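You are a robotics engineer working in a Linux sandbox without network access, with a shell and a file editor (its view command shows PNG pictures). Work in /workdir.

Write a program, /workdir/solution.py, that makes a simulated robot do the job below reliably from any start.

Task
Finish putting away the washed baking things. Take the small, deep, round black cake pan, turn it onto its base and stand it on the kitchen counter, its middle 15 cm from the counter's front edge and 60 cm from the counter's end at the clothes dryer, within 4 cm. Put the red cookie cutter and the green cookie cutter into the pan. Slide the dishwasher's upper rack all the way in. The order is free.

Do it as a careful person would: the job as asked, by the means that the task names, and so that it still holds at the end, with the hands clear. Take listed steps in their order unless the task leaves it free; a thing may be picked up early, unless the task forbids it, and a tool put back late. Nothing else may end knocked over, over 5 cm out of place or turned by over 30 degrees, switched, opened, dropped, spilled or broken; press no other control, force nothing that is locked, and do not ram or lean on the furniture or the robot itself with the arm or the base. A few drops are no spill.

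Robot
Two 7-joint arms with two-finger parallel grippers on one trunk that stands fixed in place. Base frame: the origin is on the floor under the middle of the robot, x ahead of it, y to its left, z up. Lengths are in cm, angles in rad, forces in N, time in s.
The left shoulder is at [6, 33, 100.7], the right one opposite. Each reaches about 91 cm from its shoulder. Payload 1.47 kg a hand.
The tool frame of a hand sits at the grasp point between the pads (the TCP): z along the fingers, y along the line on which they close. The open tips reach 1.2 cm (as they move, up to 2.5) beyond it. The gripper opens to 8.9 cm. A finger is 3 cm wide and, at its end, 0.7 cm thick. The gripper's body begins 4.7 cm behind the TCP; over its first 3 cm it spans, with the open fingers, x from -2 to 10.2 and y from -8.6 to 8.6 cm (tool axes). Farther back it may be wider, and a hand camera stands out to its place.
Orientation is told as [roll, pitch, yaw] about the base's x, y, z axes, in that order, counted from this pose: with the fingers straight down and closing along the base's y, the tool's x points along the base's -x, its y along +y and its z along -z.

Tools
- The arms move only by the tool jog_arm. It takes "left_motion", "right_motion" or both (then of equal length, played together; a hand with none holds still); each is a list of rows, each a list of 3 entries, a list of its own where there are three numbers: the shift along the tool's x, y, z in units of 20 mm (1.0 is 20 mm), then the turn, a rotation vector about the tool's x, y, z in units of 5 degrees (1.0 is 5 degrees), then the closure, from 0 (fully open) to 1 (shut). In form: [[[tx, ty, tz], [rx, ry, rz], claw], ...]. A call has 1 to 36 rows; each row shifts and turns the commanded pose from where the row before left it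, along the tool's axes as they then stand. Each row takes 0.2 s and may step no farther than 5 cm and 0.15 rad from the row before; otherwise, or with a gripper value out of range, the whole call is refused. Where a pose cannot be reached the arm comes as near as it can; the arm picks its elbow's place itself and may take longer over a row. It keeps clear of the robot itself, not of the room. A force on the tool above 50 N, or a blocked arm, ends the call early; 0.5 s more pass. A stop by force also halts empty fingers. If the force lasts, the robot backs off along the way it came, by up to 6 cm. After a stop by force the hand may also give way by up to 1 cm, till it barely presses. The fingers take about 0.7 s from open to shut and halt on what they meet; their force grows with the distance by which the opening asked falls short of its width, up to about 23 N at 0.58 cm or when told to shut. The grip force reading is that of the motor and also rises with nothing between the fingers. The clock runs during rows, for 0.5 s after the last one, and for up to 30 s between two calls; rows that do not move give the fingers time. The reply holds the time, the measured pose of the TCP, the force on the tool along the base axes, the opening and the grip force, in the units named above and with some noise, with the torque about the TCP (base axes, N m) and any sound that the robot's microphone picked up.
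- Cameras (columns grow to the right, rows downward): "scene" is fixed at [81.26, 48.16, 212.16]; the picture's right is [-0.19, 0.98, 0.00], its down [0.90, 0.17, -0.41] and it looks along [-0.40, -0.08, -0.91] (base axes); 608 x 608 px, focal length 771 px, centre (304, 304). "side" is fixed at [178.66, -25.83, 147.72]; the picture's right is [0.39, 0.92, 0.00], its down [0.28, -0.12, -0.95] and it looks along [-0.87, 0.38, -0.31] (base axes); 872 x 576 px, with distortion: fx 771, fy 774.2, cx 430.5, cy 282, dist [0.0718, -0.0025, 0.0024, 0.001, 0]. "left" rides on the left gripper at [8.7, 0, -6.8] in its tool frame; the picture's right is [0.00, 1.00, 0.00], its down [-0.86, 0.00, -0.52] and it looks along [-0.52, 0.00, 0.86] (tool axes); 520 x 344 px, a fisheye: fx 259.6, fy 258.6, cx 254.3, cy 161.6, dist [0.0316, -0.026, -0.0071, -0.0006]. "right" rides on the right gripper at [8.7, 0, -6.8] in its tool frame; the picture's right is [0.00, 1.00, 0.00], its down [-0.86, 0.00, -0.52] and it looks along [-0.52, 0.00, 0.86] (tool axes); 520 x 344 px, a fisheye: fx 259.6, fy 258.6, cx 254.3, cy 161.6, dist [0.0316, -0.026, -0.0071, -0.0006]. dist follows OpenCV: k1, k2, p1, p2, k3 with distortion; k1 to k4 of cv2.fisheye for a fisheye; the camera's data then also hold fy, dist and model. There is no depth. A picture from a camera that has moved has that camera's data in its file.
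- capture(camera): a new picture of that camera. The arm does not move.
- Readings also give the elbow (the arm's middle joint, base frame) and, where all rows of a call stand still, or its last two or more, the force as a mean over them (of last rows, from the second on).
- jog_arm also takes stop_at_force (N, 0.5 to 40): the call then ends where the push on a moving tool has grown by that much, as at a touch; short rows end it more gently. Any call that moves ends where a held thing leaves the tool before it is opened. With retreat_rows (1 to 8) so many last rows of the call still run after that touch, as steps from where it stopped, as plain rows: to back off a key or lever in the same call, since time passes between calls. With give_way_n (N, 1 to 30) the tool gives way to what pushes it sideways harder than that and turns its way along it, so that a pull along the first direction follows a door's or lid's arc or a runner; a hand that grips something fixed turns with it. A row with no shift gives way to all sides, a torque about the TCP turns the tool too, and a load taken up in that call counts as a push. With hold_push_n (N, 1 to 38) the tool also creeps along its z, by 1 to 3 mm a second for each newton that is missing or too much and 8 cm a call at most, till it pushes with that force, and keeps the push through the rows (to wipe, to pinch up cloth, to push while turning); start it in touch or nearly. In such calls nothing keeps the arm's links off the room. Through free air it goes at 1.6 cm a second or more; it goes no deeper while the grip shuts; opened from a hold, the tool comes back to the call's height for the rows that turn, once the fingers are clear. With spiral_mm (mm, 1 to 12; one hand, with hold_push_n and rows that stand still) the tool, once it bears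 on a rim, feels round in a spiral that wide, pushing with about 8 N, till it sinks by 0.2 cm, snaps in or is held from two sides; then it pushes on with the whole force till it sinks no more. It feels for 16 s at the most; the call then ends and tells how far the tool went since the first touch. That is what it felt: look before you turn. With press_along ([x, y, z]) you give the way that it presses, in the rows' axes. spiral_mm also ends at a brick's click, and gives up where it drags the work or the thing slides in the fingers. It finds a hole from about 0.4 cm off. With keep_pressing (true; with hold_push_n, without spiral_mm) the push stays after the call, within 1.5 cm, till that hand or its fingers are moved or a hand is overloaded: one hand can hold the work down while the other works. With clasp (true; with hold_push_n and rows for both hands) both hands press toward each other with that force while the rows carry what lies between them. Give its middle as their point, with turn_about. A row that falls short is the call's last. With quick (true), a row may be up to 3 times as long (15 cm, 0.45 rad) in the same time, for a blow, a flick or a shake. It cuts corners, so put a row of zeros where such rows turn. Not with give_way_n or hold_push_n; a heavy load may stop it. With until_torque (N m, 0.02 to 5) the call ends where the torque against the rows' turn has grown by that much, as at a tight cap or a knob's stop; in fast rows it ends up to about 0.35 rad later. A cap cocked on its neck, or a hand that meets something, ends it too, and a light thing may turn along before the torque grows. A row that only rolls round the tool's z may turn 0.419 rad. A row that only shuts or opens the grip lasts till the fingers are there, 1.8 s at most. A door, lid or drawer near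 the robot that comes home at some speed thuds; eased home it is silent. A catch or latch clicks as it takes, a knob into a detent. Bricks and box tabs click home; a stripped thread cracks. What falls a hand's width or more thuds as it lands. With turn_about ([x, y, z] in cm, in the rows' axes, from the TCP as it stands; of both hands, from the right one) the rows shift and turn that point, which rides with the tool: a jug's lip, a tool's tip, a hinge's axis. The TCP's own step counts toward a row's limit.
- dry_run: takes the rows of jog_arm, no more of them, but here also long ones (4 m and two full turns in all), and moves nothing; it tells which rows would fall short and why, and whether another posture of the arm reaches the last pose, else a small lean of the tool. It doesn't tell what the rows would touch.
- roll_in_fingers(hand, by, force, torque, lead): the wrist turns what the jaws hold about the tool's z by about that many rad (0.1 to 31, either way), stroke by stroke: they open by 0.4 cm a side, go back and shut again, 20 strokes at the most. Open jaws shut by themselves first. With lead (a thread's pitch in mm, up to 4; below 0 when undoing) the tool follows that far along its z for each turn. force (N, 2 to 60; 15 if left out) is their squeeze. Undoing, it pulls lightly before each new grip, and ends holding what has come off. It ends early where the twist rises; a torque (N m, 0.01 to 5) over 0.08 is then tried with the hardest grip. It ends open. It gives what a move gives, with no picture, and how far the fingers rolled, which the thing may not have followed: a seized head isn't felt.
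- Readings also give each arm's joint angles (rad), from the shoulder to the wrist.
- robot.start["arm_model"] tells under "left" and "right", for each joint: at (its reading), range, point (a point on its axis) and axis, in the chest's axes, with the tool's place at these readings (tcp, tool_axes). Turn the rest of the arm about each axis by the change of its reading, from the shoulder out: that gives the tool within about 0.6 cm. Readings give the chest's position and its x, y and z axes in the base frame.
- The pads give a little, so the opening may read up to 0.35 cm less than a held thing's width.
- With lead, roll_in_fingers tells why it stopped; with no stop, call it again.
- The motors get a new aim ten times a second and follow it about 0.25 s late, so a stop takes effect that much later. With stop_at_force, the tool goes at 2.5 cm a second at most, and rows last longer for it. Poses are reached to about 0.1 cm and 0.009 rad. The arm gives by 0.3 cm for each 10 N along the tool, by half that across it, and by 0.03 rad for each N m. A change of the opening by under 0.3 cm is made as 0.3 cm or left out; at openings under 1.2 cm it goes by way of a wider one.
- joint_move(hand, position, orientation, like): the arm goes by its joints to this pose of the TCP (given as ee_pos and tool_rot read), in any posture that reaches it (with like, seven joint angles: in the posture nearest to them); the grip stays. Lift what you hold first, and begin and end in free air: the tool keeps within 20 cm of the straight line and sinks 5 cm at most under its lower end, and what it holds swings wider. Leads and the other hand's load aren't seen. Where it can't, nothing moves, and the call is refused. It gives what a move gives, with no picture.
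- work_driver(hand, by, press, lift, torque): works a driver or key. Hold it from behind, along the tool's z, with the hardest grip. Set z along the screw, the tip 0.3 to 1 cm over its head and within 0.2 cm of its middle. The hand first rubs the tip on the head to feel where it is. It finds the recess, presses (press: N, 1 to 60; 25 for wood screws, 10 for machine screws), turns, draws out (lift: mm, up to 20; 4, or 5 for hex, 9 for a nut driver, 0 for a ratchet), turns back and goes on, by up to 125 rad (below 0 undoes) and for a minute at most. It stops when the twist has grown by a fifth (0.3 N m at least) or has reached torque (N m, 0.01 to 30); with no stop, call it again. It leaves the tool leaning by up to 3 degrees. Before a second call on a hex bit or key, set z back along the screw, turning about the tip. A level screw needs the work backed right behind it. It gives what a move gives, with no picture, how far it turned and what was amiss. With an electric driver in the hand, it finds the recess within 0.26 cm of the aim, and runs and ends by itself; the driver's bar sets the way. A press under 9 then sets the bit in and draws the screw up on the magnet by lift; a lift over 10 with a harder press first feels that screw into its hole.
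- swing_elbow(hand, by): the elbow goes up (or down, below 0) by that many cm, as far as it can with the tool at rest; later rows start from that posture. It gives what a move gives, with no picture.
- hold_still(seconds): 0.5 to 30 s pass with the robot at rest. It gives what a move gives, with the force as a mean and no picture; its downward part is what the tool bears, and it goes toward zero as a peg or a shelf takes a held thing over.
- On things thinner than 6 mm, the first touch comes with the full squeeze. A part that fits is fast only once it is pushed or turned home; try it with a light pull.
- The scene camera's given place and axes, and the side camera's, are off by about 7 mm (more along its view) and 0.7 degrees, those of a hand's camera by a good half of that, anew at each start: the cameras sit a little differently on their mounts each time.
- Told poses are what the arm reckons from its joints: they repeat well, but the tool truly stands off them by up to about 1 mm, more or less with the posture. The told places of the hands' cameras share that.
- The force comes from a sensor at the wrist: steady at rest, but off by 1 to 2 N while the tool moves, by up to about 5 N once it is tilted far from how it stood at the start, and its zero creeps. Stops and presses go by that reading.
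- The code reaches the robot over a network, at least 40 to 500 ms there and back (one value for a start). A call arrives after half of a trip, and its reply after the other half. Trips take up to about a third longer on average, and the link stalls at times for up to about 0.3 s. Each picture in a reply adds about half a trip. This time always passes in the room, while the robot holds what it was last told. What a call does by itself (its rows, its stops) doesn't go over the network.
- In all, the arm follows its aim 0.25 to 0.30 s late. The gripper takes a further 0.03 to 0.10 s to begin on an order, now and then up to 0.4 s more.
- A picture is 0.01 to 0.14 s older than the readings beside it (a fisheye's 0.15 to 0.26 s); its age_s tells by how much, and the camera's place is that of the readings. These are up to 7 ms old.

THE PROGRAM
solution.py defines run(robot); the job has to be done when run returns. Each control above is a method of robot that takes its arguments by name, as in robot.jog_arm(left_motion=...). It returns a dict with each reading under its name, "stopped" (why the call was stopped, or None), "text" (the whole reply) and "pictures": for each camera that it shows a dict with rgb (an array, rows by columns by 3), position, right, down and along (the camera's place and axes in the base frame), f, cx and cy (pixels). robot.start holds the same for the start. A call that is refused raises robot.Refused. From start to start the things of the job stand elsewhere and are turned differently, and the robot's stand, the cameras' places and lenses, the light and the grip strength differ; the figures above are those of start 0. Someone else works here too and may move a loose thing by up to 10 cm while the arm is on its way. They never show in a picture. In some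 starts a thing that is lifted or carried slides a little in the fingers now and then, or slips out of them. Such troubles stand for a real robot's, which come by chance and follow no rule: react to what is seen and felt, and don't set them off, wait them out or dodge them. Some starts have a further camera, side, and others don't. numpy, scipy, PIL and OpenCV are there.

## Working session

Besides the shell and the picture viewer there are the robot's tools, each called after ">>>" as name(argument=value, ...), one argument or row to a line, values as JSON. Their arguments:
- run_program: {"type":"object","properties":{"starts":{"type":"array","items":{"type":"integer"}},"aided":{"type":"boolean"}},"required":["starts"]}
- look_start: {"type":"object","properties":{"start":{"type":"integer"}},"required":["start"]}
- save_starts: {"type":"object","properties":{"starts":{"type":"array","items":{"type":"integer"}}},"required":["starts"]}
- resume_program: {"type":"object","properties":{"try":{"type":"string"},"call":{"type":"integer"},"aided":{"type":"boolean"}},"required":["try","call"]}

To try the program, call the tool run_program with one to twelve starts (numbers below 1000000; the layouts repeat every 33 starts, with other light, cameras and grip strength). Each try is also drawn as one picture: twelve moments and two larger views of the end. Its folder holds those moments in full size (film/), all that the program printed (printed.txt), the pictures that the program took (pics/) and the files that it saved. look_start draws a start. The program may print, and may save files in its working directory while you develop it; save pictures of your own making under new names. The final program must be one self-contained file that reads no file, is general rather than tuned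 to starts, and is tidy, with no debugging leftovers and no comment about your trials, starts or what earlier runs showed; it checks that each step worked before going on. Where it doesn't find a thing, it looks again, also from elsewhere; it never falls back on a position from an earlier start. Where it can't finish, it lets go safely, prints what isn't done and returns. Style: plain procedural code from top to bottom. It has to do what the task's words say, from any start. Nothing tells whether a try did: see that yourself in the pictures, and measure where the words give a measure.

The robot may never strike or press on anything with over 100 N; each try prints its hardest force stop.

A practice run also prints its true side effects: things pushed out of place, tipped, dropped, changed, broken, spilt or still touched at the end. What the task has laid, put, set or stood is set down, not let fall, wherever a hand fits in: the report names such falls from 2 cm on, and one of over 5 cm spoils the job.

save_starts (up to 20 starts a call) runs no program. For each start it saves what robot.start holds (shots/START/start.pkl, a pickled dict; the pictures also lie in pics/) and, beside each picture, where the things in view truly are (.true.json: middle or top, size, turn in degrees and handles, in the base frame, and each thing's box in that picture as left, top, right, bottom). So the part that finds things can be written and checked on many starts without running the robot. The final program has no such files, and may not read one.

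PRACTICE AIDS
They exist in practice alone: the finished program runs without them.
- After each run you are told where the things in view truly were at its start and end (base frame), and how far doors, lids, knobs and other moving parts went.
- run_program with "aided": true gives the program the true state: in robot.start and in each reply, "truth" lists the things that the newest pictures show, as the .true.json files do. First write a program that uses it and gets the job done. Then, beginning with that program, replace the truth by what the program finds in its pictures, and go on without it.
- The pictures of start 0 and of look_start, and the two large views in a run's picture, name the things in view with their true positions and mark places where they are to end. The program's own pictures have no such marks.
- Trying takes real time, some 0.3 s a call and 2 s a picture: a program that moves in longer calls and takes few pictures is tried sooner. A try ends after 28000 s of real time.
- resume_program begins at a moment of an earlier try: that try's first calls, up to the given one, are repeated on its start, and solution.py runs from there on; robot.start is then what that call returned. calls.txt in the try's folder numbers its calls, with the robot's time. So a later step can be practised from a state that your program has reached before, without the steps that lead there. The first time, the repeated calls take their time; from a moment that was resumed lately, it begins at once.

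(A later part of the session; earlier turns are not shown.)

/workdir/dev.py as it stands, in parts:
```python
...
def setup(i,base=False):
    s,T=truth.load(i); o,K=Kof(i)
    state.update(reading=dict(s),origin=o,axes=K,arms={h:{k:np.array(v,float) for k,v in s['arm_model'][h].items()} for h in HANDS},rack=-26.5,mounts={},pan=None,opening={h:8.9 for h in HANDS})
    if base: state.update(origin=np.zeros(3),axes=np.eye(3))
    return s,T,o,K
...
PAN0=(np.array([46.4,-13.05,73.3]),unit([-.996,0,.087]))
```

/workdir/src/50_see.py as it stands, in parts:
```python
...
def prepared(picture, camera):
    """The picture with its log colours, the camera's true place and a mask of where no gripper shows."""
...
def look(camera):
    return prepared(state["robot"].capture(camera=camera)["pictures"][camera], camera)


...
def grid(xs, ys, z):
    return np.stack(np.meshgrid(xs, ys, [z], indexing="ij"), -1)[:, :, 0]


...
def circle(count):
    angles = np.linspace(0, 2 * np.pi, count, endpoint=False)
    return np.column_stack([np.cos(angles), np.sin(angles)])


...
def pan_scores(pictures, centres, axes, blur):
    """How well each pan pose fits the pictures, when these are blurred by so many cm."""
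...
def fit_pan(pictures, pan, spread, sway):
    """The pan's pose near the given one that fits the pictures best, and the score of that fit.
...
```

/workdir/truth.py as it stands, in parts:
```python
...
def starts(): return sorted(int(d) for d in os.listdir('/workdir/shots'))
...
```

View /workdir/v/a.png

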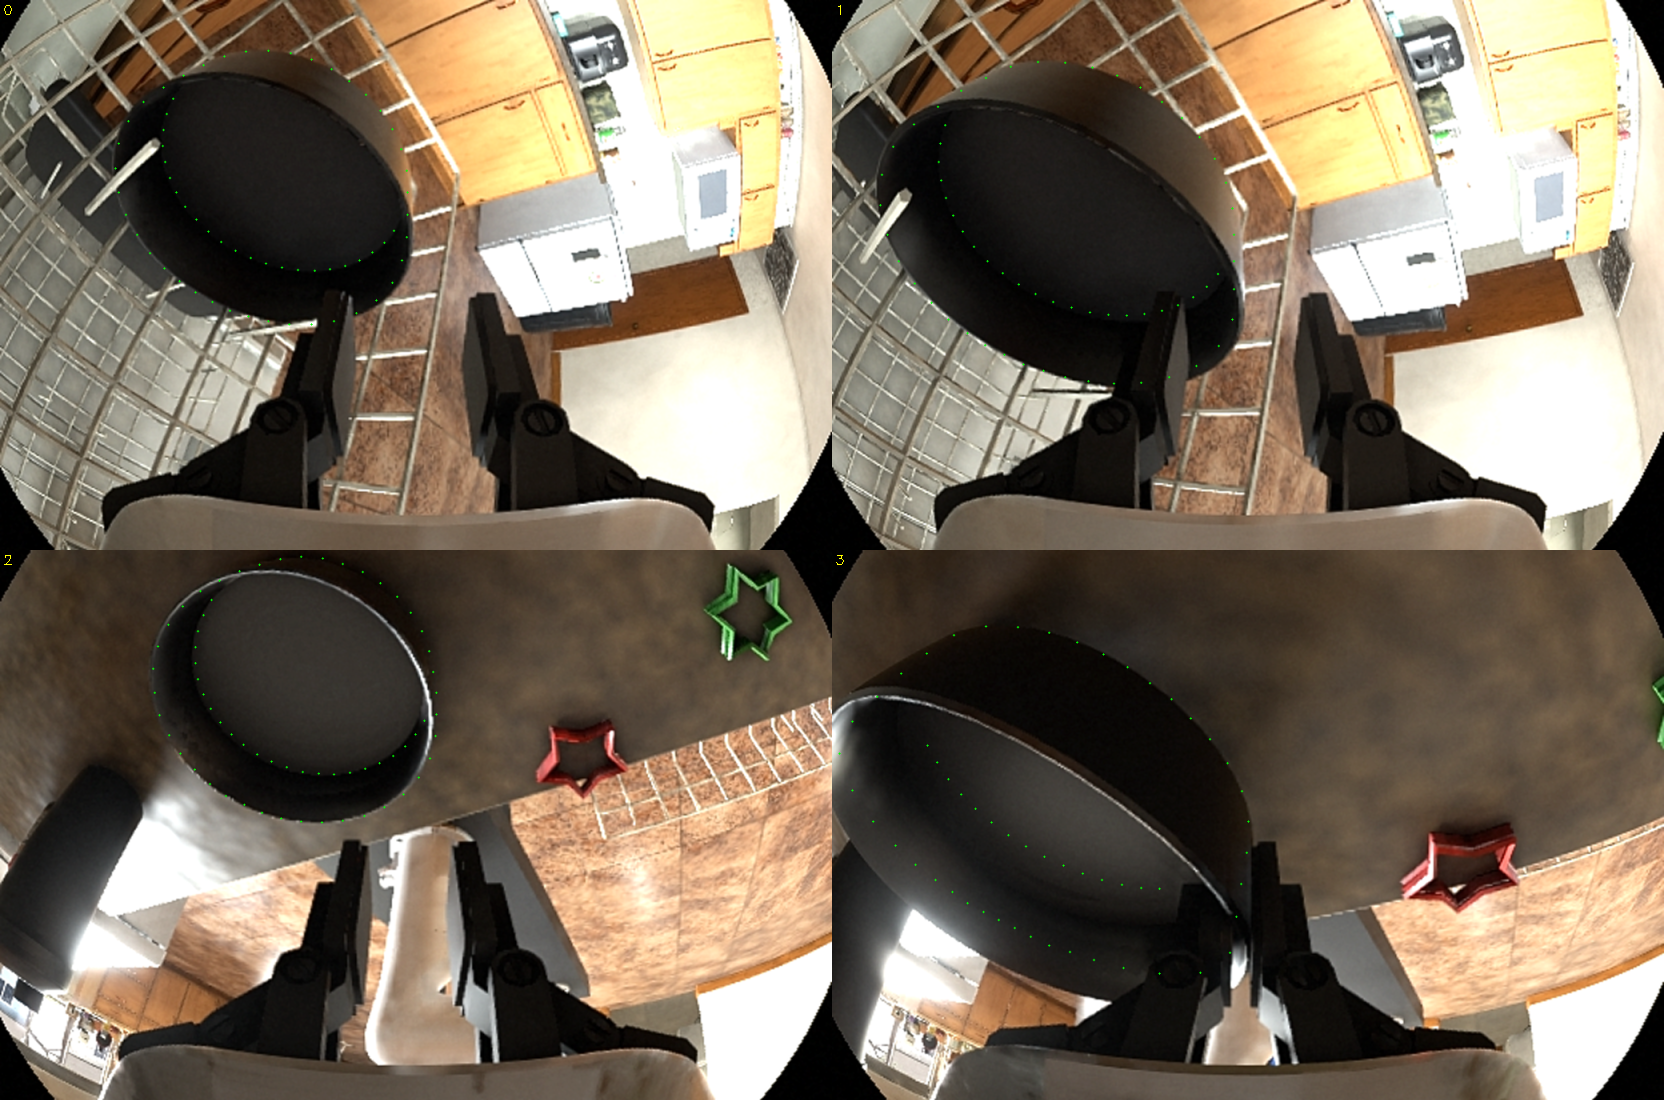

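```bash
cd /workdir && cat > t_pan2.py <<'E'
from dev import *
def search(pictures):
    spots=grid(np.arange(16,62,1.5),np.arange(-22,-3,1.5),73.3).reshape(-1,3)
    ways=np.column_stack([circle(18)*.997,np.full(18,.07)])
    centres,axes=np.repeat(spots,len(ways),0),np.tile(ways,(len(spots),1))
    sc=pan_scores(pictures,centres,axes,0.9)
    b=sc.argmax()
    far=np.linalg.norm(centres-centres[b],axis=1)>5
    fits=[fit_pan(pictures,(centres[b],axes[b]*[sd,sd,1]),np.array([1.2,1.2,0.2]),0.1) for sd in (1,-1)]
    fits.sort(key=lambda f:-f[1])
    return fits,sc[b],sc[far].max()
for i in truth.starts():
    s,T,o,K=setup(i); out=f'{i:2d} '
    P={c:prepared(s['pictures'][c],c) for c in ('scene','left','right')}
    for cs in (['scene'],['left','right']):
        t=time.time()
        fits,a,b=search([P[c] for c in cs]); f,sc=fits[0]
        out+=f"| {a:.2f}/{b:.2f} {(f[0]-PAN0[0]).round(1)} {f[1].round(2)} {sc:.2f}/{fits[1][1]:.2f} "
    print(out,round(time.time()-t,1))
E
python3 t_pan2.py
```

```text
 0 | 0.79/0.52 [-1.4  2.1 -0. ] [-0.99 -0.03  0.13] 0.91/0.89 | 0.57/0.43 [-0.1  1.1 -0.1] [-0.96  0.28  0.06] 0.51/0.44  1.0
 1 | 1.04/0.60 [-0.9 -0.6 -0.1] [-1.    0.    0.07] 1.02/0.81 | 0.40/0.39 [-0.3  0.1 -0.1] [-0.97 -0.25  0.06] 0.33/0.32  1.1
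 2 | 1.02/0.54 [ 0.9  0.6 -0. ] [-1.   -0.01  0.05] 1.05/0.81 | 0.38/0.31 [-5.1 -9.7 -0. ] [-0.03  0.99  0.15] 0.32/0.30  1.1
 3 | 1.20/0.54 [-0.2 -0.3 -0.1] [-1.   -0.02  0.07] 1.06/0.76 | 0.35/0.32 [-4.4 -5.9 -0. ] [ 0.86 -0.5   0.1 ] 0.33/0.29  1.1
 4 | 1.01/0.70 [-1.  -0.8 -0. ] [-1.   -0.01  0.06] 0.92/0.73 | 0.46/0.43 [-4.3 -5.8 -0. ] [-0.81  0.58 -0.06] 0.37/0.35  1.2
 5 | 1.14/0.49 [ 0.8 -1.  -0.1] [-1.   -0.    0.07] 1.08/0.78 | 0.46/0.40 [-0.4 -1.   0. ] [-0.96  0.29  0.06] 0.39/0.38  1.0
 6 | 1.02/0.52 [-1.9 -0.5  0. ] [-1.    0.01  0.08] 1.05/0.90 | 0.39/0.31 [-4.3 -6.3 -0.1] [ 0.86 -0.49  0.11] 0.32/0.30  1.1
 7 | 1.10/0.62 [ 0.5 -1.2 -0. ] [-1.    0.01  0.07] 0.98/0.68 | 0.80/0.37 [0.1 0.3 0.2] [-1.   -0.03  0.07] 0.81/0.65  1.0
 8 | 0.96/0.70 [ 0.  -0.9  0. ] [-1.    0.04  0.05] 0.87/0.69 | 0.71/0.40 [-0.9 -0.   0.1] [-1.   -0.03  0.02] 0.66/0.53  1.1
 9 | 0.99/0.67 [ 0.5 -0.7 -0.1] [-1.   -0.02  0.07] 1.01/0.70 | 0.32/0.27 [-3.8 -6.   0. ] [ 0.83 -0.53  0.17] 0.31/0.30  1.3
10 | 1.01/0.57 [-0.3 -0.8 -0.1] [-1.    0.01  0.08] 1.01/0.79 | 0.30/0.26 [-3.8 -6.5 -0.1] [-0.73  0.68  0.04] 0.27/0.25  1.2
11 | 1.09/0.58 [-0.4  0.3 -0.1] [-1.    0.03  0.07] 0.98/0.70 | 0.47/0.43 [-0.6  0.2  0.1] [-1.    0.01 -0.01] 0.46/0.35  0.9
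12 | 0.97/0.58 [-1.  -1.4 -0. ] [-1.    0.02  0.06] 0.81/0.72 | 0.40/0.32 [-6.9 -7.5 -0.1] [-0.52  0.84  0.13] 0.39/0.32  1.2
13 | 1.00/0.61 [-1.6 -0.7 -0. ] [-1.   -0.02  0.07] 0.92/0.67 | 0.33/0.28 [-4.9 -4.2  0. ] [0.97 0.03 0.26] 0.38/0.29  1.0
14 | 1.14/0.63 [-0.6  0.1 -0.1] [-1.    0.01  0.06] 1.07/0.71 | 0.36/0.32 [-10.5  -9.   -0.1] [-0.11  0.98  0.16] 0.37/0.33  1.1
15 | 0.88/0.60 [ 1.1 -0.7 -0. ] [-1.   -0.01  0.04] 0.94/0.90 | 0.61/0.50 [-0.2  0.1  0. ] [-1.    0.05  0.05] 0.60/0.44  1.1
16 | 1.17/0.69 [-1.  -1.5 -0.1] [-1.    0.01  0.07] 1.08/0.66 | 0.67/0.39 [-0.3  0.1  0.1] [-1.    0.01  0.04] 0.63/0.46  1.0
17 | 0.98/0.70 [-1.2  0.9 -0.1] [-1.   -0.01  0.07] 0.96/0.66 | 0.40/0.37 [-10.   -9.3   0.1] [ 0.09 -1.   -0.01] 0.49/0.47  1.2
18 | 1.08/0.62 [-2.   1.4 -0.1] [-1.    0.02  0.05] 0.91/0.64 | 0.39/0.30 [-6.3 -7.5 -0. ] [-0.58  0.81  0.02] 0.32/0.31  1.1
19 | 1.04/0.65 [-2.7 -1.4 -0.1] [-1.   -0.03  0.07] 0.92/0.66 | 0.29/0.26 [-25.6   9.1  -0.1] [ 0.99  0.12 -0.04] 0.31/0.29  0.9
20 | 1.17/0.66 [ 1.1 -0.3 -0. ] [-1.    0.01  0.06] 1.02/0.70 | 0.45/0.41 [-3.1 -5.3  0. ] [-0.97  0.25  0.04] 0.45/0.45  1.1
21 | 1.10/0.66 [-0.5 -0.2  0. ] [-1.   -0.    0.07] 0.93/0.63 | 0.46/0.42 [-0.4 -0.3  0. ] [-0.98  0.18  0.11] 0.45/0.41  0.9
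22 | 1.00/0.61 [-1.   0.3 -0.1] [-1.    0.01  0.07] 0.95/0.67 | 0.33/0.33 [-11.   -7.4  -0. ] [-0.47  0.87  0.13] 0.29/0.25  1.2
23 | 0.88/0.48 [-1.2 -1.5 -0. ] [-1.   -0.01  0.05] 0.93/0.90 | 0.45/0.37 [-4.  -4.8 -0. ] [ 0.95 -0.3   0.13] 0.40/0.38  1.3
24 | 0.96/0.53 [-0.2 -1.1 -0. ] [-1.   -0.02  0.05] 1.09/0.84 | 0.42/0.37 [-5.9 -8.7  0. ] [ 0.08 -1.    0.02] 0.45/0.43  1.2
25 | 0.99/0.70 [-0.2 -2.8 -0. ] [-1.    0.03  0.05] 0.96/0.74 | 0.37/0.28 [-6.1 -6.8  0.1] [-0.54  0.83  0.12] 0.33/0.27  1.2
26 | 1.08/0.55 [-1.7  0.1 -0. ] [-1.   -0.01  0.07] 0.98/0.67 | 0.38/0.33 [-1.1 -0.7 -0. ] [-1.    0.   -0.01] 0.38/0.33  1.1
27 | 1.14/0.57 [ 2.3  0.3 -0.1] [-1.   -0.    0.06] 0.98/0.71 | 0.72/0.47 [-0.  -0.5 -0.2] [-1.    0.02  0.09] 0.71/0.60  1.1
28 | 1.03/0.60 [ 1.5  0.1 -0. ] [-1.   -0.03  0.06] 1.05/0.80 | 0.37/0.31 [-3.9 -5.6 -0. ] [ 0.94 -0.33  0.12] 0.33/0.30  1.1
29 | 1.07/0.65 [-1.5  0.5 -0.1] [-1.    0.01  0.04] 1.00/0.71 | 0.91/0.39 [-0.2 -0.6 -0. ] [-1.   -0.04  0.08] 0.91/0.72  1.1
30 | 1.10/0.66 [-0.6  0.8  0. ] [-1.    0.03  0.04] 0.96/0.77 | 0.38/0.36 [-9.4 -2.5 -0.1] [0.15 0.99 0.01] 0.41/0.36  1.0
31 | 1.07/0.58 [ 0.5  0.6 -0.1] [-1.    0.    0.07] 0.96/0.76 | 0.38/0.38 [-5.6 -6.4 -0.1] [-0.72  0.69  0.02] 0.34/0.33  1.2
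32 | 1.17/0.66 [ 0.8 -1.2 -0.1] [-1.   -0.    0.05] 1.07/0.64 | 0.43/0.41 [-4.2 -5.4 -0.1] [ 0.94 -0.28  0.19] 0.47/0.36  1.1
33 | 0.98/0.62 [-0.4 -1.4 -0. ] [-1.   -0.02  0.02] 0.96/0.94 | 0.56/0.48 [-2.3 -0.3 -0.1] [-0.95  0.25 -0.19] 0.53/0.51  1.1
40 | 1.06/0.59 [ 0.5  1.3 -0.1] [-1.    0.    0.06] 0.95/0.66 | 0.84/0.42 [-0.5 -0.4  0.1] [-1.    0.    0.07] 0.79/0.59  0.9
66 | 0.95/0.62 [-0.1 -0.5 -0. ] [-1.   -0.01  0.04] 0.95/0.91 | 0.58/0.49 [-0.5 -0.3 -0. ] [-1.   -0.01  0.08] 0.62/0.46  1.1
73 | 0.98/0.66 [-0.2  0.9 -0. ] [-1.    0.    0.05] 1.05/0.75 | 1.07/0.47 [-0.5 -0.8 -0. ] [-1.    0.02  0.06] 0.92/0.69  1.0
```

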